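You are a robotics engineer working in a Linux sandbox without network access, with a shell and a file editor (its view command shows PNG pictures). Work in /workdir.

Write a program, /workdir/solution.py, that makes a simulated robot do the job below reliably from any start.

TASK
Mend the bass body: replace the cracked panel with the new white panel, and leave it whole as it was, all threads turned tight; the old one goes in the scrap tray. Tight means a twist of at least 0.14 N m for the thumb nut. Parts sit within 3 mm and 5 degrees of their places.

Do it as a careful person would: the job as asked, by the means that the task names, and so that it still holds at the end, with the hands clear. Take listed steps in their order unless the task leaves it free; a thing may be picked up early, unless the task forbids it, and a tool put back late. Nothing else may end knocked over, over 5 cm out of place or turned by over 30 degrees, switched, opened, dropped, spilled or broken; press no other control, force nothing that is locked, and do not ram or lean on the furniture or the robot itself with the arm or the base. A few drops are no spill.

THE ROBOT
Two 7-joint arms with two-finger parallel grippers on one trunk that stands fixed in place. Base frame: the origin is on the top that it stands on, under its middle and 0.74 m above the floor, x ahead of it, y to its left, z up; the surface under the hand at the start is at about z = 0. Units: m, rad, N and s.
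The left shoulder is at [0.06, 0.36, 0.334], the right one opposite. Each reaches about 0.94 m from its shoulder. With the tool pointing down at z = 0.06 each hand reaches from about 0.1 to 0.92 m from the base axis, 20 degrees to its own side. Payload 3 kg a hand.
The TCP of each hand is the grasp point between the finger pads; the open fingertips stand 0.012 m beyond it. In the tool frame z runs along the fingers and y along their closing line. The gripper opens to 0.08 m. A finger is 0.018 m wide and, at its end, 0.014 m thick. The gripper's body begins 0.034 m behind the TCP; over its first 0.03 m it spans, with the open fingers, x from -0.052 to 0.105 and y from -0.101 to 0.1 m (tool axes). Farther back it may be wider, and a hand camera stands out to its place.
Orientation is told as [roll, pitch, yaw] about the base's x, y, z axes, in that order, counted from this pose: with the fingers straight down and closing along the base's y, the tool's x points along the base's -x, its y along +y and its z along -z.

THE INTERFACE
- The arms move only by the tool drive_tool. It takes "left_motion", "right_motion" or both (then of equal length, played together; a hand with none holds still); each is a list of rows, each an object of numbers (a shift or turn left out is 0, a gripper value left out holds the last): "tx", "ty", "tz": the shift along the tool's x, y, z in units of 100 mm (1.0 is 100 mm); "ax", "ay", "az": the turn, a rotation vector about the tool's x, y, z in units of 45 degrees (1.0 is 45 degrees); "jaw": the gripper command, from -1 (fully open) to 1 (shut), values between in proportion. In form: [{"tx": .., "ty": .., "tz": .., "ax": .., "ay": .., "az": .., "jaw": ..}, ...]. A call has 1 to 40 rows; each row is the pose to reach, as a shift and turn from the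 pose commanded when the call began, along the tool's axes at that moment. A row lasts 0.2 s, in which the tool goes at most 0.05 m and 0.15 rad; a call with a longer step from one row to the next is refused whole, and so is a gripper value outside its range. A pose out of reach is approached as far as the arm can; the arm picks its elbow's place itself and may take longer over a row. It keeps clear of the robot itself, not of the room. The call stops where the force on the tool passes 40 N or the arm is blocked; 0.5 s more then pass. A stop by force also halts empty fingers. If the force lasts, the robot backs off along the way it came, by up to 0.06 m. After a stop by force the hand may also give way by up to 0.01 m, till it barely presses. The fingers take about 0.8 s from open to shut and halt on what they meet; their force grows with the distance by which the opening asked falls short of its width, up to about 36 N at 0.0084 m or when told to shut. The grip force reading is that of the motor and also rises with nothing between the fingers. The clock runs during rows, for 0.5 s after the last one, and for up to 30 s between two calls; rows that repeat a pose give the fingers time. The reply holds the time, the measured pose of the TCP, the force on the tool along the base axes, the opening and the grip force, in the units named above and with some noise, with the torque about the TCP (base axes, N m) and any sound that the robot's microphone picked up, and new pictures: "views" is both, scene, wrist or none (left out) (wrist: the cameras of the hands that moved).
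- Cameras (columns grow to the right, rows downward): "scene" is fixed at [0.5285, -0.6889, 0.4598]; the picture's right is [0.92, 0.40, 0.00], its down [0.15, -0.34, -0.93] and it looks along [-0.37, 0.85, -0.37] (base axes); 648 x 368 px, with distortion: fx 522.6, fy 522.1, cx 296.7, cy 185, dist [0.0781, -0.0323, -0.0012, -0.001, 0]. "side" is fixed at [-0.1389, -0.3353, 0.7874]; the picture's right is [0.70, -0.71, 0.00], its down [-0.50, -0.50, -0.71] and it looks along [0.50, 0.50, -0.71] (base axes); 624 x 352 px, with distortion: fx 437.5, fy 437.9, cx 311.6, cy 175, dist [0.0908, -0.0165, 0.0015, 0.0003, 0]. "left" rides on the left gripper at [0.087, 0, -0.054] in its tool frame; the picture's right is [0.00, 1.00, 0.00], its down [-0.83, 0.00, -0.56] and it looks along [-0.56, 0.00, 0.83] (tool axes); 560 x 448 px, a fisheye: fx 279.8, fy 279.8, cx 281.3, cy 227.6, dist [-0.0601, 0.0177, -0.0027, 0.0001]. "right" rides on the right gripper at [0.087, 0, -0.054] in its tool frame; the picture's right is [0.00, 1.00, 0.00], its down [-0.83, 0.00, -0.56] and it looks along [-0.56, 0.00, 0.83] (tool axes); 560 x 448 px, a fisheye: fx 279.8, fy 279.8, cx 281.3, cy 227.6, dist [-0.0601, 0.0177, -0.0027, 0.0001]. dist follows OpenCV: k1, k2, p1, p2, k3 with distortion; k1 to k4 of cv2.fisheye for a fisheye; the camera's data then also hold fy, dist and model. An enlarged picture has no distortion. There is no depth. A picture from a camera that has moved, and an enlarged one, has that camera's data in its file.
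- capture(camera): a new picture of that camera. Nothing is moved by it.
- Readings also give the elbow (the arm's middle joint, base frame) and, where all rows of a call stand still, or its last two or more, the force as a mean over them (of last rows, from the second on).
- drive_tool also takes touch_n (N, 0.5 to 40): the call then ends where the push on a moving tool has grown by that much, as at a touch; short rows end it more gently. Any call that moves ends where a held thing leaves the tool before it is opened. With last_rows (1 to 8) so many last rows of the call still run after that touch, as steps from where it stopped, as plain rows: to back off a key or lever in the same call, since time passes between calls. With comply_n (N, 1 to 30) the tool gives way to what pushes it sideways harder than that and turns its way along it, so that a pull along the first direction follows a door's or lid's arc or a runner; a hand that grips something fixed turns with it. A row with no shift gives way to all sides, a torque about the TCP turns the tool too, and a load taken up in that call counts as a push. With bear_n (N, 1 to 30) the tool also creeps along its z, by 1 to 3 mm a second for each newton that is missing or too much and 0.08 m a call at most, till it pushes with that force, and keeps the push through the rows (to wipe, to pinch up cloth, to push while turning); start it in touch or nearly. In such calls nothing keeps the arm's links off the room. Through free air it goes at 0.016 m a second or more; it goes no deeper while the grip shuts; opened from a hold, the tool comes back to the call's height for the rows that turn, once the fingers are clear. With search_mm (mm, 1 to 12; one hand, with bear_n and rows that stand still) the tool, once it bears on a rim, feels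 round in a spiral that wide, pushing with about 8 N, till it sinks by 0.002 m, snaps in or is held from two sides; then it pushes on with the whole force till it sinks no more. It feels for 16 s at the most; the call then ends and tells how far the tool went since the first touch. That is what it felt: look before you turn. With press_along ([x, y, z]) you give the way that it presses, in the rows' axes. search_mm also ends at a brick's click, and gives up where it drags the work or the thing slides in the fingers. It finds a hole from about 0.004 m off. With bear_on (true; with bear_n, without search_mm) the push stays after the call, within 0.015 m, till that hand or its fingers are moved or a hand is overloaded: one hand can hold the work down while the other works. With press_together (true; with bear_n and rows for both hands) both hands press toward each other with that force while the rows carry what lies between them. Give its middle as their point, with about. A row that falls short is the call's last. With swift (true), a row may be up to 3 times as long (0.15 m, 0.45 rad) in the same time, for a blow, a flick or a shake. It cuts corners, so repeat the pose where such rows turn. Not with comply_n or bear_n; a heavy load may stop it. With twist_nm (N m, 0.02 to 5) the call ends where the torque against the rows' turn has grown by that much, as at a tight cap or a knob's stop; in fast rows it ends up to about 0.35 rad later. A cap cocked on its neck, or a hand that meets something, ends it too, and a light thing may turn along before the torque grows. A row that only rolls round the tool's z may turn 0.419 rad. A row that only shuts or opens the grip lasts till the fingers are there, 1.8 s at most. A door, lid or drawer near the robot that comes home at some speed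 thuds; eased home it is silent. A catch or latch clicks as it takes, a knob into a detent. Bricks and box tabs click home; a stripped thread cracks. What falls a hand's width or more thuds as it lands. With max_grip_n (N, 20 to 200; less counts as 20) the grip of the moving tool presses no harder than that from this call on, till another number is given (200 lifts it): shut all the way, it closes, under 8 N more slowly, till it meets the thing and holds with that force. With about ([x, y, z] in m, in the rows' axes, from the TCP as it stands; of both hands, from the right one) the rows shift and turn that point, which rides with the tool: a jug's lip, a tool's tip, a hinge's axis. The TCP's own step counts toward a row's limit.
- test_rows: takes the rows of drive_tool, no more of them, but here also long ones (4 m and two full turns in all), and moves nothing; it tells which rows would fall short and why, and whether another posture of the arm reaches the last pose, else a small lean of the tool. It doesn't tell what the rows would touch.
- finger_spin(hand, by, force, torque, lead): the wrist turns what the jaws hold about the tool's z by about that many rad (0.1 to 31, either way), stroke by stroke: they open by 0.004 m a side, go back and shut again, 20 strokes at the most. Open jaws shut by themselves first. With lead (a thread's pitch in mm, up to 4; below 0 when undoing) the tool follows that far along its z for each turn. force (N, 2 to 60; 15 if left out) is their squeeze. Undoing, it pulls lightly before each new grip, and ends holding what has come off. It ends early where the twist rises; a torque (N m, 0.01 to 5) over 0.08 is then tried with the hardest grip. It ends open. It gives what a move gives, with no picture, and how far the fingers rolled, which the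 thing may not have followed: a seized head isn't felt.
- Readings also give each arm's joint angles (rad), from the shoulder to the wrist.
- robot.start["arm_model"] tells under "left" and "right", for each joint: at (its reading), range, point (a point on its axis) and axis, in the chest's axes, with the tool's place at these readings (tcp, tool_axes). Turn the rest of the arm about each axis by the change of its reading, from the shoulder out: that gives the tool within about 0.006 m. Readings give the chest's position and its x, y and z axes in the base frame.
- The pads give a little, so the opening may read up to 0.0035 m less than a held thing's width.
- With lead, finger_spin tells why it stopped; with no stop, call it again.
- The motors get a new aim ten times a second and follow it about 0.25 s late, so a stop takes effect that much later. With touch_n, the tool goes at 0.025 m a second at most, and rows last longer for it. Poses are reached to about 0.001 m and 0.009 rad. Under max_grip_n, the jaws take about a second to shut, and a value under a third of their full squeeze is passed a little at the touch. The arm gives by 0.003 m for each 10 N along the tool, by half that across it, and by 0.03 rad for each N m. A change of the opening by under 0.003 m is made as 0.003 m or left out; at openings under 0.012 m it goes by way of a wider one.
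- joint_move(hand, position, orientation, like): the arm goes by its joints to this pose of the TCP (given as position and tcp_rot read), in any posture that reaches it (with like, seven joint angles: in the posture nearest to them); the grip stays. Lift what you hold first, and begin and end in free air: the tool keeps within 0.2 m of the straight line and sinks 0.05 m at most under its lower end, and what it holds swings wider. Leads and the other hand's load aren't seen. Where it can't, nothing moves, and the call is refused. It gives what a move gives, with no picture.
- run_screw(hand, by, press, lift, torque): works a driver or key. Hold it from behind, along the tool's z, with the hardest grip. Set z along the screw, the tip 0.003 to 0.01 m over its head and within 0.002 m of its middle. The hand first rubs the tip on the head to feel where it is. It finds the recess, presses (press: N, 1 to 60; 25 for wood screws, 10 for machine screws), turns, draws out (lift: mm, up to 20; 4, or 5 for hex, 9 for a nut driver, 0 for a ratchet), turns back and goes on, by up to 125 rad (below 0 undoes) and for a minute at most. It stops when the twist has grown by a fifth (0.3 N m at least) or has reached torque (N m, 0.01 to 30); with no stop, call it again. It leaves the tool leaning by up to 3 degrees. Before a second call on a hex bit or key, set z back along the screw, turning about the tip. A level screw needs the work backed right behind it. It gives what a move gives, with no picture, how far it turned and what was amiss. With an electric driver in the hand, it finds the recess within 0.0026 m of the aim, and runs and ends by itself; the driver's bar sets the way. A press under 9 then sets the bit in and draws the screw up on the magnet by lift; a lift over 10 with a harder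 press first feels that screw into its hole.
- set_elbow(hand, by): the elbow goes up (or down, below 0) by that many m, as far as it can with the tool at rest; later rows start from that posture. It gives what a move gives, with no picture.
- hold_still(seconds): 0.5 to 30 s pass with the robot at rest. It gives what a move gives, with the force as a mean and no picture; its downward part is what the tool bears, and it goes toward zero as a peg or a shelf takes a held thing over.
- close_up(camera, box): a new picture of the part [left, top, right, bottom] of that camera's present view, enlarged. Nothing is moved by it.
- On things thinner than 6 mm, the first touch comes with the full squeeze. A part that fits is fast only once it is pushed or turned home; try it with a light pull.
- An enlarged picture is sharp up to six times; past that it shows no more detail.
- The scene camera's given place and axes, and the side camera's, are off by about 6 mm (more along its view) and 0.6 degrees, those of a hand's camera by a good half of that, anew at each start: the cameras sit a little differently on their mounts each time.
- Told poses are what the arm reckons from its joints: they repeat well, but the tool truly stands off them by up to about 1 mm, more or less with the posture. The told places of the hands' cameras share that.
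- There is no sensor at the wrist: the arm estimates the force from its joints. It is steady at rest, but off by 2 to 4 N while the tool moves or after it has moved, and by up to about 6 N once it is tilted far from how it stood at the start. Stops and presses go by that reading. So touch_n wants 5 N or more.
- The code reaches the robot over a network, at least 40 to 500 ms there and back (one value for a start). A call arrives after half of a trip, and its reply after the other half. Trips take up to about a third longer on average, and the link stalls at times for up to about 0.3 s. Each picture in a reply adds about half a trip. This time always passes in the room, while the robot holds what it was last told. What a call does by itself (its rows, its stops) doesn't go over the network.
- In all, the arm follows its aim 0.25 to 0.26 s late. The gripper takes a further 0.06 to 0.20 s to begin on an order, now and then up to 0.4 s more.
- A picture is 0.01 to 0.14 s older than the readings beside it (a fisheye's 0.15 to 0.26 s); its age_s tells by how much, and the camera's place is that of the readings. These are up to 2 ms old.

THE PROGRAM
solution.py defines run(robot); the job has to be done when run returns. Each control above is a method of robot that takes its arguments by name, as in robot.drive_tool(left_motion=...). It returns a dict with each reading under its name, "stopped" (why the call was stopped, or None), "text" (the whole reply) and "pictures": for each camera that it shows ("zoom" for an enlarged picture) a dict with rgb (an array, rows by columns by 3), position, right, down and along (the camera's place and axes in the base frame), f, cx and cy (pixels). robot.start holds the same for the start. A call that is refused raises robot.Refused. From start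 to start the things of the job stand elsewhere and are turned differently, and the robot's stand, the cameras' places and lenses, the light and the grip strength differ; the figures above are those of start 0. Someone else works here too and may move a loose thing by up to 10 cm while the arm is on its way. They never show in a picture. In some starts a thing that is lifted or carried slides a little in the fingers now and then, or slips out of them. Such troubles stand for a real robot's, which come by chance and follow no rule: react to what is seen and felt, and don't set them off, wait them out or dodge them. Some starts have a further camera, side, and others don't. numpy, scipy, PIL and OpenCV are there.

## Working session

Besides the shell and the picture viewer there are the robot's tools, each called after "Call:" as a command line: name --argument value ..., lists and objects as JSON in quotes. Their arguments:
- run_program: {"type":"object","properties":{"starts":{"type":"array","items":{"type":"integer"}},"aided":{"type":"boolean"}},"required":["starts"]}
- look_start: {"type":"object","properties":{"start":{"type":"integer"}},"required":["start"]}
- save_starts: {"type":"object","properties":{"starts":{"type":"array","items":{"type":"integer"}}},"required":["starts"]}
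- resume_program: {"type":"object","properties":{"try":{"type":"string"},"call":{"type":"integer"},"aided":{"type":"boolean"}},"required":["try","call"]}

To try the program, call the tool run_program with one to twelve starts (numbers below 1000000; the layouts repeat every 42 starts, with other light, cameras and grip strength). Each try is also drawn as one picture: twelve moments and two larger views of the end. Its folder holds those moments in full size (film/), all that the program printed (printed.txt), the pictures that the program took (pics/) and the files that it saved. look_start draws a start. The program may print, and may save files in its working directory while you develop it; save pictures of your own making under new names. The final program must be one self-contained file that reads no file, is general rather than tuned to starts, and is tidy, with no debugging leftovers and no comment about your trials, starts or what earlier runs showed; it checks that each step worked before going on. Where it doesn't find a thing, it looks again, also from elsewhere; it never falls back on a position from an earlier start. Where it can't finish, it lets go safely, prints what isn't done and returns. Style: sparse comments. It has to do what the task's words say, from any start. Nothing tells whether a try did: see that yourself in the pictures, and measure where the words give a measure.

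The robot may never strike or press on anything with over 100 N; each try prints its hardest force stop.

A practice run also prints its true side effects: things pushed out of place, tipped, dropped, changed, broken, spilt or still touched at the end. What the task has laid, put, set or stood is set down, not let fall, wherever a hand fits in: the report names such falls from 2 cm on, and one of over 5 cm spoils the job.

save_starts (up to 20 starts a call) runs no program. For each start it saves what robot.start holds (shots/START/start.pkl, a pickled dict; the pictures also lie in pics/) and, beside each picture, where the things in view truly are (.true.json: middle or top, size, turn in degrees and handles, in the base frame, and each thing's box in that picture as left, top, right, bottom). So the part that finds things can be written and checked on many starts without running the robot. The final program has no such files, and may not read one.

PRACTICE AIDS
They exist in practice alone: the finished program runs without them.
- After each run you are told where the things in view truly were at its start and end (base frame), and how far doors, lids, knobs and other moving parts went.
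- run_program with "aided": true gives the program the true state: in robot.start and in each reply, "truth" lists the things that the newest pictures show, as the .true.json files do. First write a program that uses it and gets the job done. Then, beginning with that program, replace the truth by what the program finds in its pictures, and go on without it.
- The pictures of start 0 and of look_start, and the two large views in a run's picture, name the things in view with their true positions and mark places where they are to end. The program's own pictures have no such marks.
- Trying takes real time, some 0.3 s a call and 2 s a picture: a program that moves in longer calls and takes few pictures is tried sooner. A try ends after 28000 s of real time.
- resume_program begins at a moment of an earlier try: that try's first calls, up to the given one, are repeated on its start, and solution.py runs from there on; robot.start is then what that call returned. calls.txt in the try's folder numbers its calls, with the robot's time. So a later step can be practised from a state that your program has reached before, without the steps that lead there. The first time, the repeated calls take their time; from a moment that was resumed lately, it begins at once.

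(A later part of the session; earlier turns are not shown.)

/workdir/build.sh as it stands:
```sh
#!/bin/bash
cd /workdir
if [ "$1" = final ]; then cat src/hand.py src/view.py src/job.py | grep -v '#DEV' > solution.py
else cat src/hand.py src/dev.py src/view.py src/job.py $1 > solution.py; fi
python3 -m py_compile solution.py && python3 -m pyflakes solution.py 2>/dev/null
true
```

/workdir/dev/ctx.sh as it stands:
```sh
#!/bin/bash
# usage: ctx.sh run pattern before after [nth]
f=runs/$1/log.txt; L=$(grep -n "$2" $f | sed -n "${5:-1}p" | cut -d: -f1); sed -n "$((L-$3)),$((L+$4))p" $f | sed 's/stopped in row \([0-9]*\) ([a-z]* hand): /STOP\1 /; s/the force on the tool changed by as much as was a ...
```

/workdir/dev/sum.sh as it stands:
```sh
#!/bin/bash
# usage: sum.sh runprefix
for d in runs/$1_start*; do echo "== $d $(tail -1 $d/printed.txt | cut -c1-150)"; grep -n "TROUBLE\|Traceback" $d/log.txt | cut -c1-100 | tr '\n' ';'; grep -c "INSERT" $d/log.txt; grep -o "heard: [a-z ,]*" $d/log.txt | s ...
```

Call:
run_program --starts '[124,125,126,127,128,129,130,131,132,133,134,135]'

```text
start 124: the program ran to its end; ended at 463 s after 201 calls; force stops 0; side effects: none; picture: runs/051_start124/film.png
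truly, at the start (base frame, m): white panel middle [0.223, 0.275, 0.012], turned -90.0 degrees; thumb nut middle [0.254, 0.059, 0.056], turned -90.0 degrees; dome knob middle [0.254, 0.059, 0.071], turned -90.0 degrees; thumb nut middle [0.254, 0.011, 0.056], turned -90.0 degrees; dome knob middle [0.254, 0.011, 0.071], turned -90.0 degrees; thumb nut middle [0.254, -0.037, 0.056], turned -90.0 degrees; dome knob middle [0.254, -0.037, 0.071], turned -90.0 degrees; switch tip middle [0.254, -0.085, 0.067], turned -90.0 degrees; cracked panel middle [0.254, -0.013, 0.048], turned -90.0 degrees; scrap tray top [0.36, 0.332, 0.004], turned -97.0 degrees; leaflet middle [0.566, 0.361, 0.133], turned -93.0 degrees; scrap tray middle [0.36, 0.332, 0.013], turned -97.0 degrees; bass body middle [0.349, -0.09, 0.038], turned -90.0 degrees
truly, at the end (base frame, m): white panel middle [0.223, 0.275, 0.012], turned -90.0 degrees; thumb nut middle [0.33, 0.101, 0.048], turned 126.0 degrees; dome knob middle [0.38, 0.101, 0.053], turned -90.0 degrees; thumb nut middle [0.33, 0.065, 0.048], turned 125.0 degrees; dome knob middle [0.38, 0.064, 0.053], turned -90.0 degrees; thumb nut middle [0.33, 0.03, 0.048], turned 124.0 degrees; dome knob middle [0.38, 0.028, 0.053], turned -91.0 degrees; switch tip middle [0.427, 0.072, 0.054], turned -90.0 degrees; cracked panel middle [0.277, 0.233, 0.016], turned -90.0 degrees; scrap tray top [0.36, 0.332, 0.004], turned -97.0 degrees; scrap tray middle [0.36, 0.332, 0.013], turned -97.0 degrees; leaflet middle [0.566, 0.361, 0.133], turned -93.0 degrees; bass body middle [0.349, -0.089, 0.038], turned -90.0 degrees
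Trying again, as the right hand cannot reach there.
Trying again, as the right hand cannot reach there.
Trying again, as the right hand cannot reach there.
Trying again, as the right hand cannot reach there.
Trying again, as the right hand cannot reach there.
Trying again, as the right hand cannot reach there.
Trying again, as the right hand cannot reach there.
The hand is not clear: the right hand cannot reach there
Stopped, as the right hand cannot reach there. Not done: scrap the cracked panel; fit the white panel; put on the thumb nut 3; put on the thumb nut 2; put on the thumb nut 1; put on the dome knob 3; put on the dome knob 2; put on the dome knob 1; put on the switch tip

start 125: the program ran to its end; ended at 1035 s after 422 calls; force stops 0; side effects: none; picture: runs/051_start125/film.png
truly, at the start (base frame, m): white panel middle [0.223, 0.175, 0.012], turned -90.0 degrees; thumb nut middle [0.254, -0.041, 0.056], turned -90.0 degrees; dome knob middle [0.254, -0.041, 0.071], turned -90.0 degrees; thumb nut middle [0.254, -0.089, 0.056], turned -90.0 degrees; dome knob middle [0.254, -0.089, 0.071], turned -90.0 degrees; thumb nut middle [0.254, -0.137, 0.056], turned -90.0 degrees; dome knob middle [0.254, -0.137, 0.071], turned -90.0 degrees; switch tip middle [0.254, -0.185, 0.067], turned -90.0 degrees; cracked panel middle [0.254, -0.113, 0.048], turned -90.0 degrees; scrap tray top [0.341, 0.228, 0.004], turned -100.0 degrees; leaflet middle [0.547, 0.269, 0.133], turned -91.0 degrees; bass body middle [0.349, -0.19, 0.038], turned -90.0 degrees; scrap tray middle [0.341, 0.228, 0.013], turned -100.0 degrees
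truly, at the end (base frame, m): white panel middle [0.254, -0.11, 0.048], turned -90.0 degrees; thumb nut middle [0.254, -0.038, 0.056], turned 86.0 degrees; dome knob middle [0.254, -0.038, 0.071], turned -91.0 degrees; thumb nut middle [0.254, -0.086, 0.056], turned 87.0 degrees; dome knob middle [0.254, -0.086, 0.071], turned -90.0 degrees; thumb nut middle [0.254, -0.134, 0.056], turned 101.0 degrees; dome knob middle [0.254, -0.134, 0.071], turned -91.0 degrees; switch tip middle [0.253, -0.182, 0.067], turned -90.0 degrees; cracked panel middle [0.343, 0.229, 0.008], turned -100.0 degrees; scrap tray top [0.341, 0.228, 0.004], turned -100.0 degrees; bass body middle [0.348, -0.188, 0.038], turned -90.0 degrees; patch plug middle [0.291, -0.621, 0.007], turned 132.0 degrees; patch plug middle [0.249, -0.621, 0.007], turned 8.0 degrees; power plug middle [0.207, -0.628, 0.006], turned 8.0 degrees
Trying again, as the white panel does not lie on the body.
Done.

start 126: the program ran to its end; ended at 1006 s after 416 calls; force stops 0; side effects: none; picture: runs/051_start126/film.png
truly, at the start (base frame, m): white panel middle [0.223, 0.175, 0.012], turned -90.0 degrees; thumb nut middle [0.254, -0.041, 0.056], turned -90.0 degrees; dome knob middle [0.254, -0.041, 0.071], turned -90.0 degrees; thumb nut middle [0.254, -0.089, 0.056], turned -90.0 degrees; dome knob middle [0.254, -0.089, 0.071], turned -90.0 degrees; thumb nut middle [0.254, -0.137, 0.056], turned -90.0 degrees; dome knob middle [0.254, -0.137, 0.071], turned -90.0 degrees; switch tip middle [0.254, -0.185, 0.067], turned -90.0 degrees; cracked panel middle [0.254, -0.113, 0.048], turned -90.0 degrees; scrap tray top [0.344, 0.195, 0.004], turned -84.0 degrees; leaflet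 middle [0.546, 0.256, 0.133], turned -90.0 degrees; bass body middle [0.349, -0.19, 0.038], turned -90.0 degrees; scrap tray middle [0.344, 0.195, 0.013], turned -84.0 degrees
truly, at the end (base frame, m): white panel middle [0.254, -0.11, 0.048], turned -91.0 degrees; thumb nut middle [0.255, -0.038, 0.056], turned 107.0 degrees; dome knob middle [0.255, -0.038, 0.071], turned -90.0 degrees; thumb nut middle [0.255, -0.086, 0.056], turned 108.0 degrees; dome knob middle [0.255, -0.086, 0.071], turned -91.0 degrees; thumb nut middle [0.254, -0.134, 0.056], turned 102.0 degrees; dome knob middle [0.254, -0.134, 0.071], turned -90.0 degrees; switch tip middle [0.254, -0.182, 0.067], turned -90.0 degrees; cracked panel middle [0.346, 0.196, 0.008], turned -84.0 degrees; scrap tray top [0.344, 0.196, 0.004], turned -84.0 degrees; bass body middle [0.349, -0.188, 0.038], turned -91.0 degrees; patch plug middle [0.291, -0.621, 0.007], turned 132.0 degrees; patch plug middle [0.249, -0.621, 0.007], turned 8.0 degrees; scrap tray middle [0.344, 0.196, 0.013], turned -84.0 degrees; power plug middle [0.207, -0.628, 0.006], turned 8.0 degrees
Done.

start 127: the program ran to its end; ended at 1075 s after 413 calls; force stops 0; side effects: none; picture: runs/051_start127/film.png
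truly, at the start (base frame, m): white panel middle [0.223, 0.175, 0.012], turned -90.0 degrees; thumb nut middle [0.254, -0.041, 0.056], turned -90.0 degrees; dome knob middle [0.254, -0.041, 0.071], turned -90.0 degrees; thumb nut middle [0.254, -0.089, 0.056], turned -90.0 degrees; dome knob middle [0.254, -0.089, 0.071], turned -90.0 degrees; thumb nut middle [0.254, -0.137, 0.056], turned -90.0 degrees; dome knob middle [0.254, -0.137, 0.071], turned -90.0 degrees; switch tip middle [0.254, -0.185, 0.067], turned -90.0 degrees; cracked panel middle [0.254, -0.113, 0.048], turned -90.0 degrees; scrap tray top [0.38, 0.199, 0.004], turned -88.0 degrees; leaflet middle [0.563, 0.259, 0.133], turned -90.0 degrees; bass body middle [0.349, -0.19, 0.038], turned -90.0 degrees; scrap tray middle [0.38, 0.199, 0.013], turned -88.0 degrees
truly, at the end (base frame, m): white panel middle [0.255, -0.111, 0.048], turned -91.0 degrees; thumb nut middle [0.256, -0.038, 0.056], turned 102.0 degrees; dome knob middle [0.256, -0.038, 0.071], turned -90.0 degrees; thumb nut middle [0.255, -0.086, 0.056], turned 103.0 degrees; dome knob middle [0.255, -0.086, 0.071], turned -91.0 degrees; thumb nut middle [0.255, -0.134, 0.056], turned 106.0 degrees; dome knob middle [0.255, -0.134, 0.071], turned -90.0 degrees; switch tip middle [0.254, -0.182, 0.067], turned -91.0 degrees; cracked panel middle [0.38, 0.2, 0.008], turned -88.0 degrees; scrap tray top [0.38, 0.199, 0.004], turned -88.0 degrees; bass body middle [0.349, -0.188, 0.038], turned -91.0 degrees; patch plug middle [0.291, -0.621, 0.007], turned 132.0 degrees; patch plug middle [0.249, -0.621, 0.007], turned 8.0 degrees; scrap tray middle [0.38, 0.199, 0.013], turned -88.0 degrees; power plug middle [0.207, -0.628,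 0.006], turned 8.0 degrees
Done.

start 128: the program ran to its end; ended at 1071 s after 414 calls; force stops 0; side effects: none; picture: runs/051_start128/film.png
truly, at the start (base frame, m): white panel middle [0.223, 0.175, 0.012], turned -90.0 degrees; thumb nut middle [0.254, -0.041, 0.056], turned -90.0 degrees; dome knob middle [0.254, -0.041, 0.071], turned -90.0 degrees; thumb nut middle [0.254, -0.089, 0.056], turned -90.0 degrees; dome knob middle [0.254, -0.089, 0.071], turned -90.0 degrees; thumb nut middle [0.254, -0.137, 0.056], turned -90.0 degrees; dome knob middle [0.254, -0.137, 0.071], turned -90.0 degrees; switch tip middle [0.254, -0.185, 0.067], turned -90.0 degrees; cracked panel middle [0.254, -0.113, 0.048], turned -90.0 degrees; scrap tray top [0.349, 0.208, 0.004], turned -90.0 degrees; leaflet middle [0.556, 0.265, 0.133], turned -85.0 degrees; scrap tray middle [0.349, 0.208, 0.013], turned -90.0 degrees; bass body middle [0.349, -0.19, 0.038], turned -90.0 degrees
truly, at the end (base frame, m): white panel middle [0.254, -0.113, 0.048], turned -90.0 degrees; thumb nut middle [0.254, -0.041, 0.056], turned 102.0 degrees; dome knob middle [0.254, -0.041, 0.071], turned -90.0 degrees; thumb nut middle [0.254, -0.089, 0.056], turned 102.0 degrees; dome knob middle [0.254, -0.089, 0.071], turned -90.0 degrees; thumb nut middle [0.254, -0.137, 0.056], turned 100.0 degrees; dome knob middle [0.254, -0.137, 0.071], turned -90.0 degrees; switch tip middle [0.254, -0.185, 0.067], turned -90.0 degrees; cracked panel middle [0.35, 0.206, 0.008], turned -90.0 degrees; scrap tray top [0.349, 0.208, 0.004], turned -90.0 degrees; bass body middle [0.349, -0.19, 0.038], turned -90.0 degrees; patch plug middle [0.291, -0.621, 0.007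], turned 132.0 degrees; patch plug middle [0.249, -0.621, 0.007], turned 8.0 degrees; power plug middle [0.207, -0.628, 0.006], turned 8.0 degrees; scrap tray middle [0.349, 0.208, 0.013], turned -90.0 degrees
Done.

start 129: the program ran to its end; ended at 1544 s after 470 calls; force stops 0; side effects: none; picture: runs/051_start129/film.png
truly, at the start (base frame, m): white panel middle [0.273, 0.275, 0.012], turned -90.0 degrees; thumb nut middle [0.304, 0.059, 0.056], turned -90.0 degrees; dome knob middle [0.304, 0.059, 0.071], turned -90.0 degrees; thumb nut middle [0.304, 0.011, 0.056], turned -90.0 degrees; dome knob middle [0.304, 0.011, 0.071], turned -90.0 degrees; thumb nut middle [0.304, -0.037, 0.056], turned -90.0 degrees; dome knob middle [0.304, -0.037, 0.071], turned -90.0 degrees; switch tip middle [0.304, -0.085, 0.067], turned -90.0 degrees; cracked panel middle [0.304, -0.013, 0.048], turned -90.0 degrees; scrap tray top [0.401, 0.322, 0.004], turned -104.0 degrees; leaflet middle [0.618, 0.371, 0.133], turned -89.0 degrees; scrap tray middle [0.401, 0.322, 0.013], turned -104.0 degrees; bass body middle [0.399, -0.09, 0.038], turned -90.0 degrees
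truly, at the end (base frame, m): white panel middle [0.304, -0.01, 0.048], turned -91.0 degrees; thumb nut middle [0.305, 0.062, 0.056], turned 100.0 degrees; dome knob middle [0.305, 0.062, 0.071], turned -90.0 degrees; thumb nut middle [0.305, 0.014, 0.056], turned 102.0 degrees; dome knob middle [0.305, 0.014, 0.071], turned -91.0 degrees; thumb nut middle [0.304, -0.034, 0.056], turned 100.0 degrees; dome knob middle [0.304, -0.034, 0.071], turned -90.0 degrees; switch tip middle [0.304, -0.082, 0.067], turned -91.0 degrees; cracked panel middle [0.402, 0.323, 0.008], turned -104.0 degrees; scrap tray top [0.401, 0.322, 0.004], turned -104.0 degrees; bass body middle [0.399, -0.088, 0.038], turned -91.0 degrees; patch plug middle [0.341, -0.521, 0.007], turned 132.0 degrees; patch plug middle [0.299, -0.521, 0.007], turned 8.0 degrees; power plug middle [0.257, -0.528, 0.006], turned 8.0 degrees; patch lead middle [0.32, -0.638, 0.003]; power plug middle [0.215, -0.528, 0.006], turned 98.0 degrees
Trying again, as the thumb nut 1 does not get tight.
Done.

start 130: the program ran to its end; ended at 978 s after 416 calls; force stops 0; side effects: none; picture: runs/051_start130/film.png
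truly, at the start (base frame, m): white panel middle [0.27, 0.226, 0.012], turned -97.0 degrees; thumb nut middle [0.304, 0.009, 0.056], turned -90.0 degrees; dome knob middle [0.304, 0.009, 0.071], turned -90.0 degrees; thumb nut middle [0.304, -0.039, 0.056], turned -90.0 degrees; dome knob middle [0.304, -0.039, 0.071], turned -90.0 degrees; thumb nut middle [0.304, -0.087, 0.056], turned -90.0 degrees; dome knob middle [0.304, -0.087, 0.071], turned -90.0 degrees; switch tip middle [0.304, -0.135, 0.067], turned -90.0 degrees; cracked panel middle [0.304, -0.063, 0.048], turned -90.0 degrees; scrap tray top [0.431, 0.233, 0.004], turned -92.0 degrees; leaflet middle [0.627, 0.31, 0.133], turned -90.0 degrees; bass body middle [0.399, -0.14, 0.038], turned -90.0 degrees; scrap tray middle [0.431, 0.233, 0.013], turned -92.0 degrees
truly, at the end (base frame, m): white panel middle [0.302, -0.058, 0.048], turned -90.0 degrees; thumb nut middle [0.302, 0.013, 0.056], turned 111.0 degrees; dome knob middle [0.302, 0.013, 0.071], turned -90.0 degrees; thumb nut middle [0.302, -0.035, 0.056], turned 102.0 degrees; dome knob middle [0.302, -0.035, 0.071], turned -91.0 degrees; thumb nut middle [0.301, -0.083, 0.056], turned 104.0 degrees; dome knob middle [0.301, -0.083, 0.071], turned -90.0 degrees; switch tip middle [0.301, -0.131, 0.067], turned -90.0 degrees; cracked panel middle [0.432, 0.236, 0.008], turned -92.0 degrees; scrap tray top [0.431, 0.233, 0.004], turned -92.0 degrees; bass body middle [0.396, -0.136, 0.038], turned -90.0 degrees; patch plug middle [0.341, -0.571, 0.007], turned 132.0 degrees; patch plug middle [0.299, -0.571, 0.007], turned 8.0 degrees; power plug middle [0.257, -0.578, 0.006], turned 8.0 degrees; power plug middle [0.215, -0.578,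 0.006], turned 98.0 degrees; scrap tray middle [0.431, 0.233, 0.013], turned -92.0 degrees
Done.

start 131: the program ran to its end; ended at 1049 s after 417 calls; force stops 0; side effects: none; picture: runs/051_start131/film.png
truly, at the start (base frame, m): white panel middle [0.273, 0.175, 0.012], turned -90.0 degrees; thumb nut middle [0.304, -0.041, 0.056], turned -90.0 degrees; dome knob middle [0.304, -0.041, 0.071], turned -90.0 degrees; thumb nut middle [0.304, -0.089, 0.056], turned -90.0 degrees; dome knob middle [0.304, -0.089, 0.071], turned -90.0 degrees; thumb nut middle [0.304, -0.137, 0.056], turned -90.0 degrees; dome knob middle [0.304, -0.137, 0.071], turned -90.0 degrees; switch tip middle [0.304, -0.185, 0.067], turned -90.0 degrees; cracked panel middle [0.304, -0.113, 0.048], turned -90.0 degrees; scrap tray top [0.392, 0.223, 0.004], turned -103.0 degrees; leaflet middle [0.602, 0.27, 0.133], turned -91.0 degrees; scrap tray middle [0.392, 0.223, 0.013], turned -103.0 degrees; bass body middle [0.399, -0.19, 0.038], turned -90.0 degrees
truly, at the end (base frame, m): white panel middle [0.304, -0.112, 0.048], turned -90.0 degrees; thumb nut middle [0.304, -0.04, 0.056], turned 104.0 degrees; dome knob middle [0.304, -0.04, 0.071], turned -91.0 degrees; thumb nut middle [0.304, -0.088, 0.056], turned 105.0 degrees; dome knob middle [0.304, -0.088, 0.071], turned -91.0 degrees; thumb nut middle [0.304, -0.136, 0.056], turned 103.0 degrees; dome knob middle [0.304, -0.136, 0.071], turned -90.0 degrees; switch tip middle [0.304, -0.184, 0.067], turned -90.0 degrees; cracked panel middle [0.394, 0.224, 0.008], turned -103.0 degrees; scrap tray top [0.392, 0.223, 0.004], turned -103.0 degrees; bass body middle [0.399, -0.189, 0.038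], turned -90.0 degrees; patch plug middle [0.341, -0.621, 0.007], turned 132.0 degrees; patch plug middle [0.299, -0.621, 0.007], turned 8.0 degrees; power plug middle [0.257, -0.628, 0.006], turned 8.0 degrees; power plug middle [0.215, -0.628, 0.006], turned 98.0 degrees; scrap tray middle [0.392, 0.223, 0.013], turned -103.0 degrees
Done.

start 132: the program ran to its end; ended at 1080 s after 415 calls; force stops 0; side effects: none; picture: runs/051_start132/film.png
truly, at the start (base frame, m): white panel middle [0.273, 0.275, 0.012], turned -90.0 degrees; thumb nut middle [0.304, 0.059, 0.056], turned -90.0 degrees; dome knob middle [0.304, 0.059, 0.071], turned -90.0 degrees; thumb nut middle [0.304, 0.011, 0.056], turned -90.0 degrees; dome knob middle [0.304, 0.011, 0.071], turned -90.0 degrees; thumb nut middle [0.304, -0.037, 0.056], turned -90.0 degrees; dome knob middle [0.304, -0.037, 0.071], turned -90.0 degrees; switch tip middle [0.304, -0.085, 0.067], turned -90.0 degrees; cracked panel middle [0.304, -0.013, 0.048], turned -90.0 degrees; scrap tray top [0.395, 0.333, 0.004], turned -74.0 degrees; leaflet middle [0.627, 0.36, 0.133], turned -90.0 degrees; scrap tray middle [0.395, 0.333, 0.013], turned -74.0 degrees; bass body middle [0.399, -0.09, 0.038], turned -90.0 degrees
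truly, at the end (base frame, m): white panel middle [0.306, -0.012, 0.048], turned -90.0 degrees; thumb nut middle [0.306, 0.061, 0.056], turned 92.0 degrees; dome knob middle [0.306, 0.061, 0.071], turned -90.0 degrees; thumb nut middle [0.305, 0.013, 0.056], turned 107.0 degrees; dome knob middle [0.305, 0.013, 0.071], turned -90.0 degrees; thumb nut middle [0.305, -0.035, 0.056], turned 110.0 degrees; dome knob middle [0.305, -0.035, 0.071], turned -90.0 degrees; switch tip middle [0.305, -0.083, 0.067], turned -91.0 degrees; cracked panel middle [0.398, 0.331, 0.008], turned -74.0 degrees; scrap tray top [0.395, 0.333, 0.004], turned -74.0 degrees; bass body middle [0.4, -0.089, 0.038], turned -90.0 degrees; patch plug middle [0.341, -0.521, 0.007], turned 132.0 degrees; patch plug middle [0.299, -0.521, 0.007], turned 8.0 degrees; power plug middle [0.257, -0.528, 0.006], turned 8.0 degrees; patch lead middle [0.32, -0.638, 0.003]; power plug middle [0.215, -0.528, 0.006], turned 98.0 degrees
Done.

start 133: the program ran to its end; ended at 1047 s after 413 calls; force stops 0; side effects: none; picture: runs/051_start133/film.png
truly, at the start (base frame, m): white panel middle [0.273, 0.127, 0.012], turned -91.0 degrees; thumb nut middle [0.304, -0.091, 0.056], turned -90.0 degrees; dome knob middle [0.304, -0.091, 0.071], turned -90.0 degrees; thumb nut middle [0.304, -0.139, 0.056], turned -90.0 degrees; dome knob middle [0.304, -0.139, 0.071], turned -90.0 degrees; thumb nut middle [0.304, -0.187, 0.056], turned -90.0 degrees; dome knob middle [0.304, -0.187, 0.071], turned -90.0 degrees; switch tip middle [0.304, -0.235, 0.067], turned -90.0 degrees; cracked panel middle [0.304, -0.163, 0.048], turned -90.0 degrees; scrap tray top [0.393, 0.18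, 0.004], turned -105.0 degrees; leaflet middle [0.612, 0.211, 0.133], turned -89.0 degrees; bass body middle [0.399, -0.24, 0.038], turned -90.0 degrees; scrap tray middle [0.393, 0.18, 0.013], turned -105.0 degrees
truly, at the end (base frame, m): white panel middle [0.306, -0.16, 0.048], turned -91.0 degrees; thumb nut middle [0.306, -0.088, 0.056], turned 103.0 degrees; dome knob middle [0.306, -0.088, 0.071], turned -91.0 degrees; thumb nut middle [0.306, -0.136, 0.056], turned 102.0 degrees; dome knob middle [0.306, -0.136, 0.071], turned -91.0 degrees; thumb nut middle [0.305, -0.184, 0.056], turned 100.0 degrees; dome knob middle [0.305, -0.184, 0.071], turned -90.0 degrees; switch tip middle [0.305, -0.232, 0.067], turned -91.0 degrees; cracked panel middle [0.395, 0.181, 0.008], turned -104.0 degrees; scrap tray top [0.393, 0.18, 0.004], turned -105.0 degrees; bass body middle [0.399, -0.238, 0.038], turned -91.0 degrees; patch plug middle [0.341, -0.671, 0.007], turned 132.0 degrees; patch plug middle [0.299, -0.671, 0.007], turned 8.0 degrees; power plug middle [0.257, -0.678, 0.006], turned 8.0 degrees
Done.

start 134: the program ran to its end; ended at 937 s after 432 calls; force stops 0; side effects: none; picture: runs/051_start134/film.png
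truly, at the start (base frame, m): white panel middle [0.223, 0.175, 0.012], turned -90.0 degrees; thumb nut middle [0.254, -0.041, 0.056], turned -90.0 degrees; dome knob middle [0.254, -0.041, 0.071], turned -90.0 degrees; thumb nut middle [0.254, -0.089, 0.056], turned -90.0 degrees; dome knob middle [0.254, -0.089, 0.071], turned -90.0 degrees; thumb nut middle [0.254, -0.137, 0.056], turned -90.0 degrees; dome knob middle [0.254, -0.137, 0.071], turned -90.0 degrees; switch tip middle [0.254, -0.185, 0.067], turned -90.0 degrees; cracked panel middle [0.254, -0.113, 0.048], turned -90.0 degrees; scrap tray top [0.365, 0.216, 0.004], turned -108.0 degrees; leaflet middle [0.577, 0.26, 0.133], turned -90.0 degrees; bass body middle [0.349, -0.19, 0.038], turned -90.0 degrees; scrap tray middle [0.365, 0.216, 0.013], turned -108.0 degrees
truly, at the end (base frame, m): white panel middle [0.223, 0.175, 0.012], turned -90.0 degrees; thumb nut middle [0.329, 0.002, 0.048], turned 122.0 degrees; dome knob middle [0.379, 0.0, 0.053], turned -90.0 degrees; thumb nut middle [0.329, -0.035, 0.048], turned 126.0 degrees; dome knob middle [0.379, -0.037, 0.053], turned -90.0 degrees; thumb nut middle [0.329, -0.071, 0.048], turned 128.0 degrees; dome knob middle [0.379, -0.072, 0.053], turned -90.0 degrees; switch tip middle [0.426, -0.027, 0.054], turned -89.0 degrees; cracked panel middle [0.267, -0.067, 0.065], turned -90.0 degrees; scrap tray top [0.365, 0.216, 0.004], turned -108.0 degrees; bass body middle [0.349, -0.19, 0.038], turned -90.0 degrees
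Trying again, as a part slipped from the fingers.
Trying again, as the cracked panel was not found.
Trying again, as the cracked panel was not found.
Trying again, as the cracked panel was not found.
Trying again, as the cracked panel was not found.
Trying again, as the cracked panel was not found.
Trying again, as the cracked panel was not found.
Stopped, as the cracked panel was not found. Not done: scrap the cracked panel; fit the white panel; put on the thumb nut 3; put on the thumb nut 2; put on the thumb nut 1; put on the dome knob 3; put on the dome knob 2; put on the dome knob 1; put on the switch tip

start 135: the program ran to its end; ended at 1105 s after 414 calls; force stops 0; side effects: none; picture: runs/051_start135/film.png
truly, at the start (base frame, m): white panel middle [0.223, 0.125, 0.012], turned -90.0 degrees; thumb nut middle [0.254, -0.091, 0.056], turned -90.0 degrees; dome knob middle [0.254, -0.091, 0.071], turned -90.0 degrees; thumb nut middle [0.254, -0.139, 0.056], turned -90.0 degrees; dome knob middle [0.254, -0.139, 0.071], turned -90.0 degrees; thumb nut middle [0.254, -0.187, 0.056], turned -90.0 degrees; dome knob middle [0.254, -0.187, 0.071], turned -90.0 degrees; switch tip middle [0.254, -0.235, 0.067], turned -90.0 degrees; cracked panel middle [0.254, -0.163, 0.048], turned -90.0 degrees; scrap tray top [0.364, 0.162, 0.004], turned -84.0 degrees; leaflet middle [0.566, 0.209, 0.133], turned -88.0 degrees; bass body middle [0.349, -0.24, 0.038], turned -90.0 degrees; scrap tray middle [0.364, 0.162, 0.013], turned -84.0 degrees
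truly, at the end (base frame, m): white panel middle [0.255, -0.158, 0.048], turned -91.0 degrees; thumb nut middle [0.256, -0.086, 0.056], turned 102.0 degrees; dome knob middle [0.256, -0.086, 0.071], turned -91.0 degrees; thumb nut middle [0.255, -0.134, 0.056], turned 109.0 degrees; dome knob middle [0.255, -0.134, 0.071], turned -91.0 degrees; thumb nut middle [0.254, -0.182, 0.056], turned 102.0 degrees; dome knob middle [0.254, -0.182, 0.071], turned -91.0 degrees; switch tip middle [0.254, -0.23, 0.067], turned -91.0 degrees; cracked panel middle [0.365, 0.162, 0.008], turned -83.0 degrees; scrap tray top [0.364, 0.162, 0.004], turned -84.0 degrees; bass body middle [0.348, -0.237, 0.038], turned -91.0 degrees; patch plug middle [0.291, -0.671, 0.007], turned 132.0 degrees; patch plug middle [0.249, -0.671, 0.007], turned 8.0 degrees; scrap tray middle [0.364, 0.162, 0.013], turned -84.0 degrees
Done.
```

```bash
cd /workdir && ls runs/051_start124 runs/051_start124/film; ls runs/051_start124/pics | tail -8; tail -32 runs/051_start124/calls.txt | tr '\n' ';'; echo; ls runs/051_start134/pics | sed -n '40,60p' | tr '\n' ' '
```

```text
runs/051_start124:
calls.txt
film
film.png
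pics
printed.txt
solution.py

runs/051_start124/film:
00_0s.png
01_27s.png
02_52s.png
03_74s.png
04_99s.png
05_128s.png
06_155s.png
07_196s.png
08_245s.png
09_308s.png
10_384s.png
11_463s.png
222_right.json
222_right.png
226_right.json
226_right.png
227_right.json
227_right.png
232_right.json
232_right.png
170 408.2 s test_rows;171 410.0 s drive_tool;172 410.2 s test_rows;173 413.9 s drive_tool;174 414.3 s test_rows;175 418.0 s drive_tool;176 418.3 s test_rows;177 422.0 s drive_tool;178 423.6 s drive_tool;179 423.8 s test_rows;180 425.3 s drive_tool;181 428.0 s drive_tool;182 429.6 s drive_tool;183 431.0 s test_rows;184 434.1 s drive_tool;185 435.8 s drive_tool;186 437.7 s drive_tool;187 439.0 s drive_tool;188 441.8 s drive_tool;189 443.4 s drive_tool;190 445.5 s drive_tool;191 449.5 s drive_tool;192 450.5 s drive_tool;193 451.4 s drive_tool;194 452.3 s drive_tool;195 453.2 s drive_tool;196 454.1 s drive_tool;197 455.1 s drive_tool;198 456.0 s drive_tool;199 460.1 s drive_tool;200 461.2 s drive_tool;201 462.7 s drive_tool;
066_left.png 079_left.json 079_left.png 080_left.json 080_left.png 081_left.json 081_left.png 124_left.json 124_left.png 125_left.json 125_left.png 126_left.json 126_left.png 166_left.json 166_left.png 167_left.json 167_left.png 168_left.json 168_left.png 205_left.json 205_left.png 
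```

View /workdir/runs/051_start124/film.png

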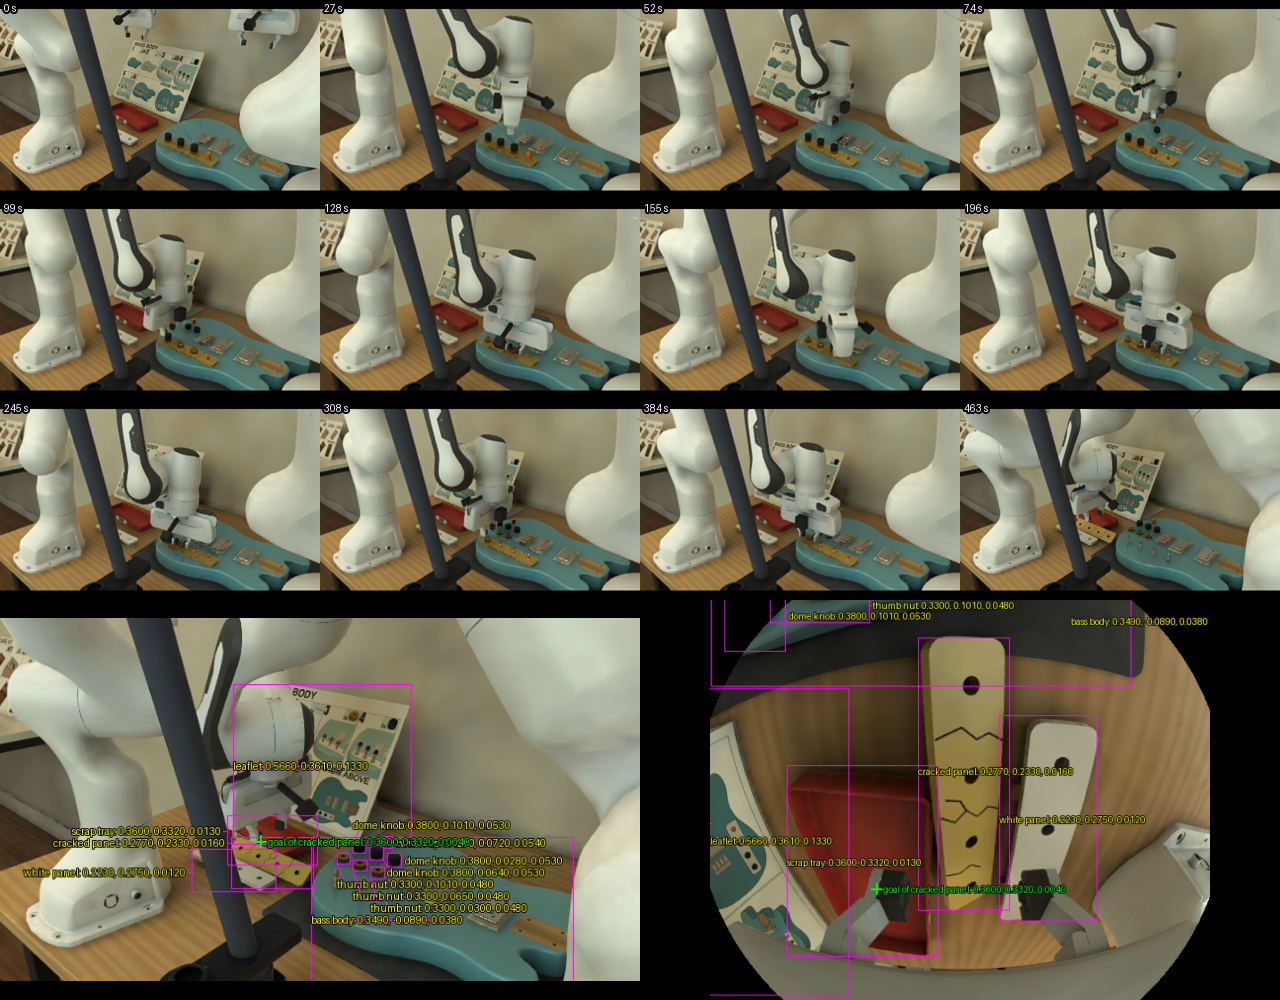

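```bash
cd /workdir && ./build.sh
```

```text
(no output)
```

Call:
run_program --starts '[124,134,129,125]' --aided true

```text
start 124: the program ran to its end; ended at 1053 s after 424 calls; force stops 0; side effects: none; picture: runs/052_start124/film.png
truly, at the start (base frame, m): white panel middle [0.223, 0.275, 0.012], turned -90.0 degrees; thumb nut middle [0.254, 0.059, 0.056], turned -90.0 degrees; dome knob middle [0.254, 0.059, 0.071], turned -90.0 degrees; thumb nut middle [0.254, 0.011, 0.056], turned -90.0 degrees; dome knob middle [0.254, 0.011, 0.071], turned -90.0 degrees; thumb nut middle [0.254, -0.037, 0.056], turned -90.0 degrees; dome knob middle [0.254, -0.037, 0.071], turned -90.0 degrees; switch tip middle [0.254, -0.085, 0.067], turned -90.0 degrees; cracked panel middle [0.254, -0.013, 0.048], turned -90.0 degrees; scrap tray top [0.36, 0.332, 0.004], turned -97.0 degrees; leaflet middle [0.566, 0.361, 0.133], turned -93.0 degrees; scrap tray middle [0.36, 0.332, 0.013], turned -97.0 degrees; bass body middle [0.349, -0.09, 0.038], turned -90.0 degrees
truly, at the end (base frame, m): white panel middle [0.255, -0.009, 0.048], turned -90.0 degrees; thumb nut middle [0.256, 0.062, 0.056], turned 110.0 degrees; dome knob middle [0.256, 0.062, 0.071], turned -91.0 degrees; thumb nut middle [0.255, 0.014, 0.056], turned 106.0 degrees; dome knob middle [0.255, 0.014, 0.071], turned -91.0 degrees; thumb nut middle [0.255, -0.034, 0.056], turned 104.0 degrees; dome knob middle [0.255, -0.034, 0.071], turned -91.0 degrees; switch tip middle [0.254, -0.082, 0.067], turned -91.0 degrees; cracked panel middle [0.362, 0.335, 0.008], turned -97.0 degrees; scrap tray top [0.36, 0.332, 0.004], turned -97.0 degrees; bass body middle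 [0.349, -0.088, 0.038], turned -91.0 degrees; patch plug middle [0.291, -0.521, 0.007], turned 132.0 degrees; patch plug middle [0.249, -0.521, 0.007], turned 8.0 degrees; power plug middle [0.207, -0.528, 0.006], turned 8.0 degrees; patch lead middle [0.27, -0.638, 0.003]; power plug middle [0.165, -0.528, 0.006], turned 98.0 degrees
Done.

start 134: the program ran to its end; ended at 1128 s after 418 calls; force stops 0; side effects: none; picture: runs/052_start134/film.png
truly, at the start (base frame, m): white panel middle [0.223, 0.175, 0.012], turned -90.0 degrees; thumb nut middle [0.254, -0.041, 0.056], turned -90.0 degrees; dome knob middle [0.254, -0.041, 0.071], turned -90.0 degrees; thumb nut middle [0.254, -0.089, 0.056], turned -90.0 degrees; dome knob middle [0.254, -0.089, 0.071], turned -90.0 degrees; thumb nut middle [0.254, -0.137, 0.056], turned -90.0 degrees; dome knob middle [0.254, -0.137, 0.071], turned -90.0 degrees; switch tip middle [0.254, -0.185, 0.067], turned -90.0 degrees; cracked panel middle [0.254, -0.113, 0.048], turned -90.0 degrees; scrap tray top [0.365, 0.216, 0.004], turned -108.0 degrees; leaflet middle [0.577, 0.26, 0.133], turned -90.0 degrees; bass body middle [0.349, -0.19, 0.038], turned -90.0 degrees; scrap tray middle [0.365, 0.216, 0.013], turned -108.0 degrees
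truly, at the end (base frame, m): white panel middle [0.253, -0.111, 0.048], turned -90.0 degrees; thumb nut middle [0.253, -0.039, 0.056], turned 104.0 degrees; dome knob middle [0.253, -0.039, 0.071], turned -90.0 degrees; thumb nut middle [0.253, -0.087, 0.056], turned 102.0 degrees; dome knob middle [0.253, -0.087, 0.071], turned -91.0 degrees; thumb nut middle [0.253, -0.135, 0.056], turned 102.0 degrees; dome knob middle [0.253, -0.135, 0.071], turned -90.0 degrees; switch tip middle [0.253, -0.183, 0.067], turned -91.0 degrees; cracked panel middle [0.367, 0.216, 0.008], turned -108.0 degrees; scrap tray top [0.365, 0.216, 0.004], turned -108.0 degrees; bass body middle [0.348, -0.188, 0.038], turned -90.0 degrees; patch plug middle [0.291, -0.621, 0.007], turned 132.0 degrees; patch plug middle [0.249, -0.621, 0.007], turned 8.0 degrees; power plug middle [0.207, -0.628, 0.006], turned 8.0 degrees; scrap tray middle [0.365, 0.216, 0.013], turned -108.0 degrees
Done.

start 129: the program ran to its end; ended at 1639 s after 560 calls; force stops 0; side effects: none; picture: runs/052_start129/film.png
truly, at the start (base frame, m): white panel middle [0.273, 0.275, 0.012], turned -90.0 degrees; thumb nut middle [0.304, 0.059, 0.056], turned -90.0 degrees; dome knob middle [0.304, 0.059, 0.071], turned -90.0 degrees; thumb nut middle [0.304, 0.011, 0.056], turned -90.0 degrees; dome knob middle [0.304, 0.011, 0.071], turned -90.0 degrees; thumb nut middle [0.304, -0.037, 0.056], turned -90.0 degrees; dome knob middle [0.304, -0.037, 0.071], turned -90.0 degrees; switch tip middle [0.304, -0.085, 0.067], turned -90.0 degrees; cracked panel middle [0.304, -0.013, 0.048], turned -90.0 degrees; scrap tray top [0.401, 0.322, 0.004], turned -104.0 degrees;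 leaflet middle [0.618, 0.371, 0.133], turned -89.0 degrees; scrap tray middle [0.401, 0.322, 0.013], turned -104.0 degrees; bass body middle [0.399, -0.09, 0.038], turned -90.0 degrees
truly, at the end (base frame, m): white panel middle [0.302, -0.01, 0.048], turned -90.0 degrees; thumb nut middle [0.303, 0.061, 0.056], turned -58.0 degrees; dome knob middle [0.303, 0.061, 0.071], turned -89.0 degrees; thumb nut middle [0.303, 0.013, 0.056], turned 101.0 degrees; dome knob middle [0.303, 0.013, 0.071], turned -90.0 degrees; thumb nut middle [0.303, -0.035, 0.056], turned 102.0 degrees; dome knob middle [0.303, -0.035, 0.071], turned -90.0 degrees; switch tip middle [0.303, -0.083, 0.067], turned -90.0 degrees; cracked panel middle [0.403, 0.323, 0.008], turned -104.0 degrees; scrap tray top [0.401, 0.322, 0.004], turned -104.0 degrees; bass body middle [0.398, -0.088, 0.038], turned -90.0 degrees; patch plug middle [0.341, -0.521, 0.007], turned 132.0 degrees; patch plug middle [0.299, -0.521, 0.007], turned 8.0 degrees; power plug middle [0.257, -0.528, 0.006], turned 8.0 degrees; patch lead middle [0.32, -0.638, 0.003]; power plug middle [0.215, -0.528, 0.006], turned 98.0 degrees
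Trying again, as a part slipped from the fingers.
Trying again, as a part slipped from the fingers.
Trying again, as a part slipped from the fingers.
Trying again, as the thumb nut 2 does not get tight.
Done.

start 125: the program ran to its end; ended at 1057 s after 418 calls; force stops 1, the hardest at 40 N; side effects: none; picture: runs/052_start125/film.png
truly, at the start (base frame, m): white panel middle [0.223, 0.175, 0.012], turned -90.0 degrees; thumb nut middle [0.254, -0.041, 0.056], turned -90.0 degrees; dome knob middle [0.254, -0.041, 0.071], turned -90.0 degrees; thumb nut middle [0.254, -0.089, 0.056], turned -90.0 degrees; dome knob middle [0.254, -0.089, 0.071], turned -90.0 degrees; thumb nut middle [0.254, -0.137, 0.056], turned -90.0 degrees; dome knob middle [0.254, -0.137, 0.071], turned -90.0 degrees; switch tip middle [0.254, -0.185, 0.067], turned -90.0 degrees; cracked panel middle [0.254, -0.113, 0.048], turned -90.0 degrees; scrap tray top [0.341, 0.228, 0.004], turned -100.0 degrees; leaflet middle [0.547, 0.269, 0.133], turned -91.0 degrees; bass body middle [0.349, -0.19, 0.038], turned -90.0 degrees; scrap tray middle [0.341, 0.228, 0.013], turned -100.0 degrees
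truly, at the end (base frame, m): white panel middle [0.256, -0.113, 0.048], turned -90.0 degrees; thumb nut middle [0.256, -0.04, 0.056], turned 103.0 degrees; dome knob middle [0.256, -0.04, 0.071], turned -90.0 degrees; thumb nut middle [0.255, -0.088, 0.056], turned 88.0 degrees; dome knob middle [0.255, -0.088, 0.071], turned -91.0 degrees; thumb nut middle [0.255, -0.136, 0.056], turned 99.0 degrees; dome knob middle [0.255, -0.136, 0.071], turned -90.0 degrees; switch tip middle [0.255, -0.184, 0.067], turned -90.0 degrees; cracked panel middle [0.343, 0.229, 0.008], turned -100.0 degrees; scrap tray top [0.341, 0.228, 0.004], turned -100.0 degrees; bass body middle [0.35, -0.189, 0.038], turned -90.0 degrees; patch plug middle [0.291, -0.621, 0.007], turned 132.0 degrees; patch plug middle [0.249, -0.621, 0.007], turned 8.0 degrees; power plug middle [0.207, -0.628, 0.006], turned 8.0 degrees
Done.
```

View /workdir/runs/051_start134/film/11_937s.png

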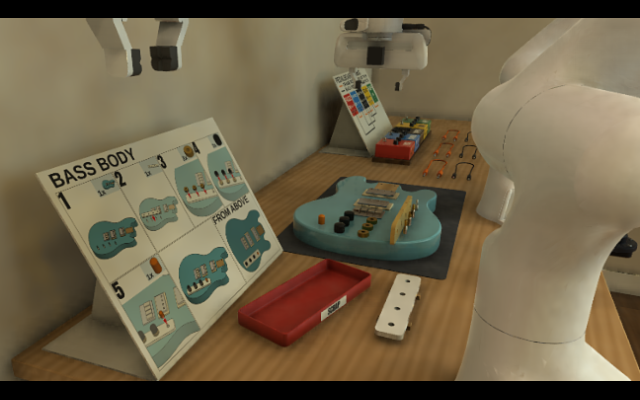

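```bash
cd /workdir && cat > src/t11.py <<'E'


def run(robot):
    print(robot.start['text'][:1100])
E
./build.sh src/t11.py; grep -n "drive_tool\|test_rows" runs/051_start134/calls.txt | sed -n '180,200p' | cut -d: -f2 | tr '\n' ';'; dev/sum.sh 052; grep -n "10 15 0.22" runs/052_start129/log.txt | cut -c1-190; W=200 dev/ctx.sh 052_start124 "SEE take cracked" 6 8
```

```text
181 408.2 s drive_tool;182 409.7 s drive_tool;183 410.6 s test_rows;184 413.4 s drive_tool;185 414.9 s drive_tool;186 416.4 s drive_tool;187 417.5 s drive_tool;188 420.1 s drive_tool;189 421.7 s drive_tool;190 424.0 s drive_tool;191 425.3 s drive_tool;192 426.6 s drive_tool;193 427.6 s drive_tool;194 428.9 s drive_tool;195 429.0 s test_rows;196 430.4 s drive_tool;197 431.6 s drive_tool;198 433.3 s drive_tool;199 437.9 s test_rows;200 438.7 s drive_tool;201 440.3 s drive_tool;== runs/052_start124 Done.
1
 4 heard: pop 4 heard: snap 
== runs/052_start125 Done.
1
 4 heard: pop 4 heard: snap 
== runs/052_start129 Done.
111:TROUBLE take_off a part slipped from the fingers;214:TROUBLE take_off a part slipped from the fingers;289:TROUBLE scrap a part slipped from the fingers;474:TROUBLE put_on the thumb nut 2 does not get tight;1
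 4 heard: pop 4 heard: snap 
== runs/052_start134 Done.
1
 4 heard: pop 4 heard: snap 
403:  #343 t825.4 l [0.3041, 0.0604, 0.0685] [-2.164, 0.004, -0.003] F [-2.4, -3.1, -0.2] Mz -0.01 op 0.0325 0.1 10 15 0.22 1.25   
407:  #347 t856.3 l [0.3039, 0.0598, 0.0695] [-2.724, 0.0, 0.0] F [-2.2, -1.9, 0.5] Mz -0.01 op 0.0333 0.1 10 15 0.22 1.25 the twist at the wrist rose to the torque asked for  
457:  #392 t1019.2 l [0.3035, 0.0119, 0.0669] [-2.155, 0.003, 0.001] F [-2.0, -1.9, 1.8] Mz -0.07 op 0.0342 0.0 10 15 0.22 1.25   
461:  #396 t1066.3 l [0.3034, 0.012, 0.0669] [-2.154, 0.009, -0.002] F [-4.0, -0.6, -0.7] Mz -0.21 op 0.0332 0.1 10 15 0.22 1.25   
465:  #400 t1114.0 l [0.3037, 0.0121, 0.0667] [-2.166, 0.01, -0.001] F [-1.4, -1.6, -1.6] Mz -0.08 op 0.0332 0.1 10 15 0.22 1.25   
469:  #404 t1162.7 l [0.3032, 0.0117, 0.0668] [-2.142, 0.005, -0.005] F [-3.6, -1.4, 0.4] Mz -0.17 op 0.0332 0.0 10 15 0.22 1.25   
473:  #408 t1218.2 l [0.3032, 0.0114, 0.0669] [-2.136, 0.008, -0.001] F [-1.6, -4.4, 0.0] Mz -0.11 op 0.034 0.0 10 15 0.22 1.25   
497:  #429 t1277.2 l [0.303, 0.0125, 0.0667] [-1.414, 0.002, -0.002] F [-1.8, -2.6, 1.6] Mz -0.09 op 0.0333 0.1 10 15 0.22 1.25 the twist at the wrist rose to the torque asked for  
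560:  #485 t1455.8 l [0.3036, -0.0352, 0.0668] [-2.157, 0.007, 0.001] F [-1.1, -2.4, 0.3] Mz 0.09 op 0.0342 0.1 10 15 0.22 1.25   
564:  #489 t1504.2 l [0.303, -0.0351, 0.0667] [-1.262, 0.009, 0.001] F [-0.9, -3.9, 0.1] Mz -0.03 op 0.0335 0.1 10 15 0.22 1.25 the twist at the wrist rose to the torque asked for  
 #182 t438.0 r [0.3904,0.327,0.27] [1.571,-0.0,0.002] F [-0.8,-0.7,0.3] Mz -0.11 op 0.08 0.1 wrist 
SEE cand scrap tray [0.3605,0.3342,0.0125] yaw 83.0 tilt 0 sure 0.89 sw -0.46 err [0.5,2.2,-0.5] true yaw -97.0 tilt 0
SEE found scrap tray [0.3605,0.3342,0.0125] yaw 83.0 tilt 0 sure 0.89 sw -0.46 err [0.5,2.2,-0.5] true yaw -97.0 tilt 0
 #183 test every row is in reach
 #184 t443.3 r [0.3001,-0.0121,0.1348] [1.571,0.002,0.0] F [0.7,0.5,0.7] Mz 0.08 op 0.049 0.0 
 #185 t445.0 r [0.2539,-0.0118,0.1604] [1.564,0.002,0.002] F [1.1,0.2,-0.3] Mz -0.11 op 0.049 0.0 wrist 
SEE take cracked panel [0.254,-0.012,0.048] yaw 89.7 tilt 0 sure 0.98 sw 0.12 err [-1.0,-0.0,0.0] true yaw -90.0 tilt 0
 #186 t447.0 r [0.2537,-0.0121,0.1031] [1.564,-0.003,0.002] F [0.7,-0.6,1.2] Mz 0.15 op 0.049 0.1 wrist 
SEE take cracked panel [0.2537,-0.012,0.048] yaw 89.7 tilt 0 sure 0.97 sw 0.24 err [-1.3,-0.0,0.0] true yaw -90.0 tilt 0
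 #187 t448.4 r [0.2537,-0.0121,0.1032] [1.564,-0.003,0.002] F [0.7,-0.6,1.3] Mz 0.15 op 0.049 0.0 
 #188 t451.1 r [0.2536,-0.0119,0.0582] [1.564,-0.003,0.002] F [0.4,-0.2,1.3] Mz -0.06 op 0.049 0.1 10 
 #189 t452.7 r [0.2534,-0.012,0.0583] [1.566,-0.003,0.003] F [0.5,0.0,1.3] Mz -0.06 op 0.041 32.8 
 #190 t454.9 r [0.2543,-0.0122,0.0973] [1.566,0.002,-0.003] F [1.2,0.3,-0.3] Mz 0.04 op 0.041 33.0 HELD cracked panel [0,-1,10] y-90 t0
 #191 t460.3 r [0.3603,0.3346,0.0598] [1.45,0.005,-0.001] F [0.2,-2.0,-0.9] Mz 0.05 op 0.041 32.5 wrist HELD cracked panel [0,-1,10] y-97 t1
SEE held cracked panel [0.3596,0.3342,0.0497] yaw 83.1 tilt 1 sure 0.93 sw -0.04 err [-1.4,-0.8,-0.3] true yaw -97.0 tilt 1
```

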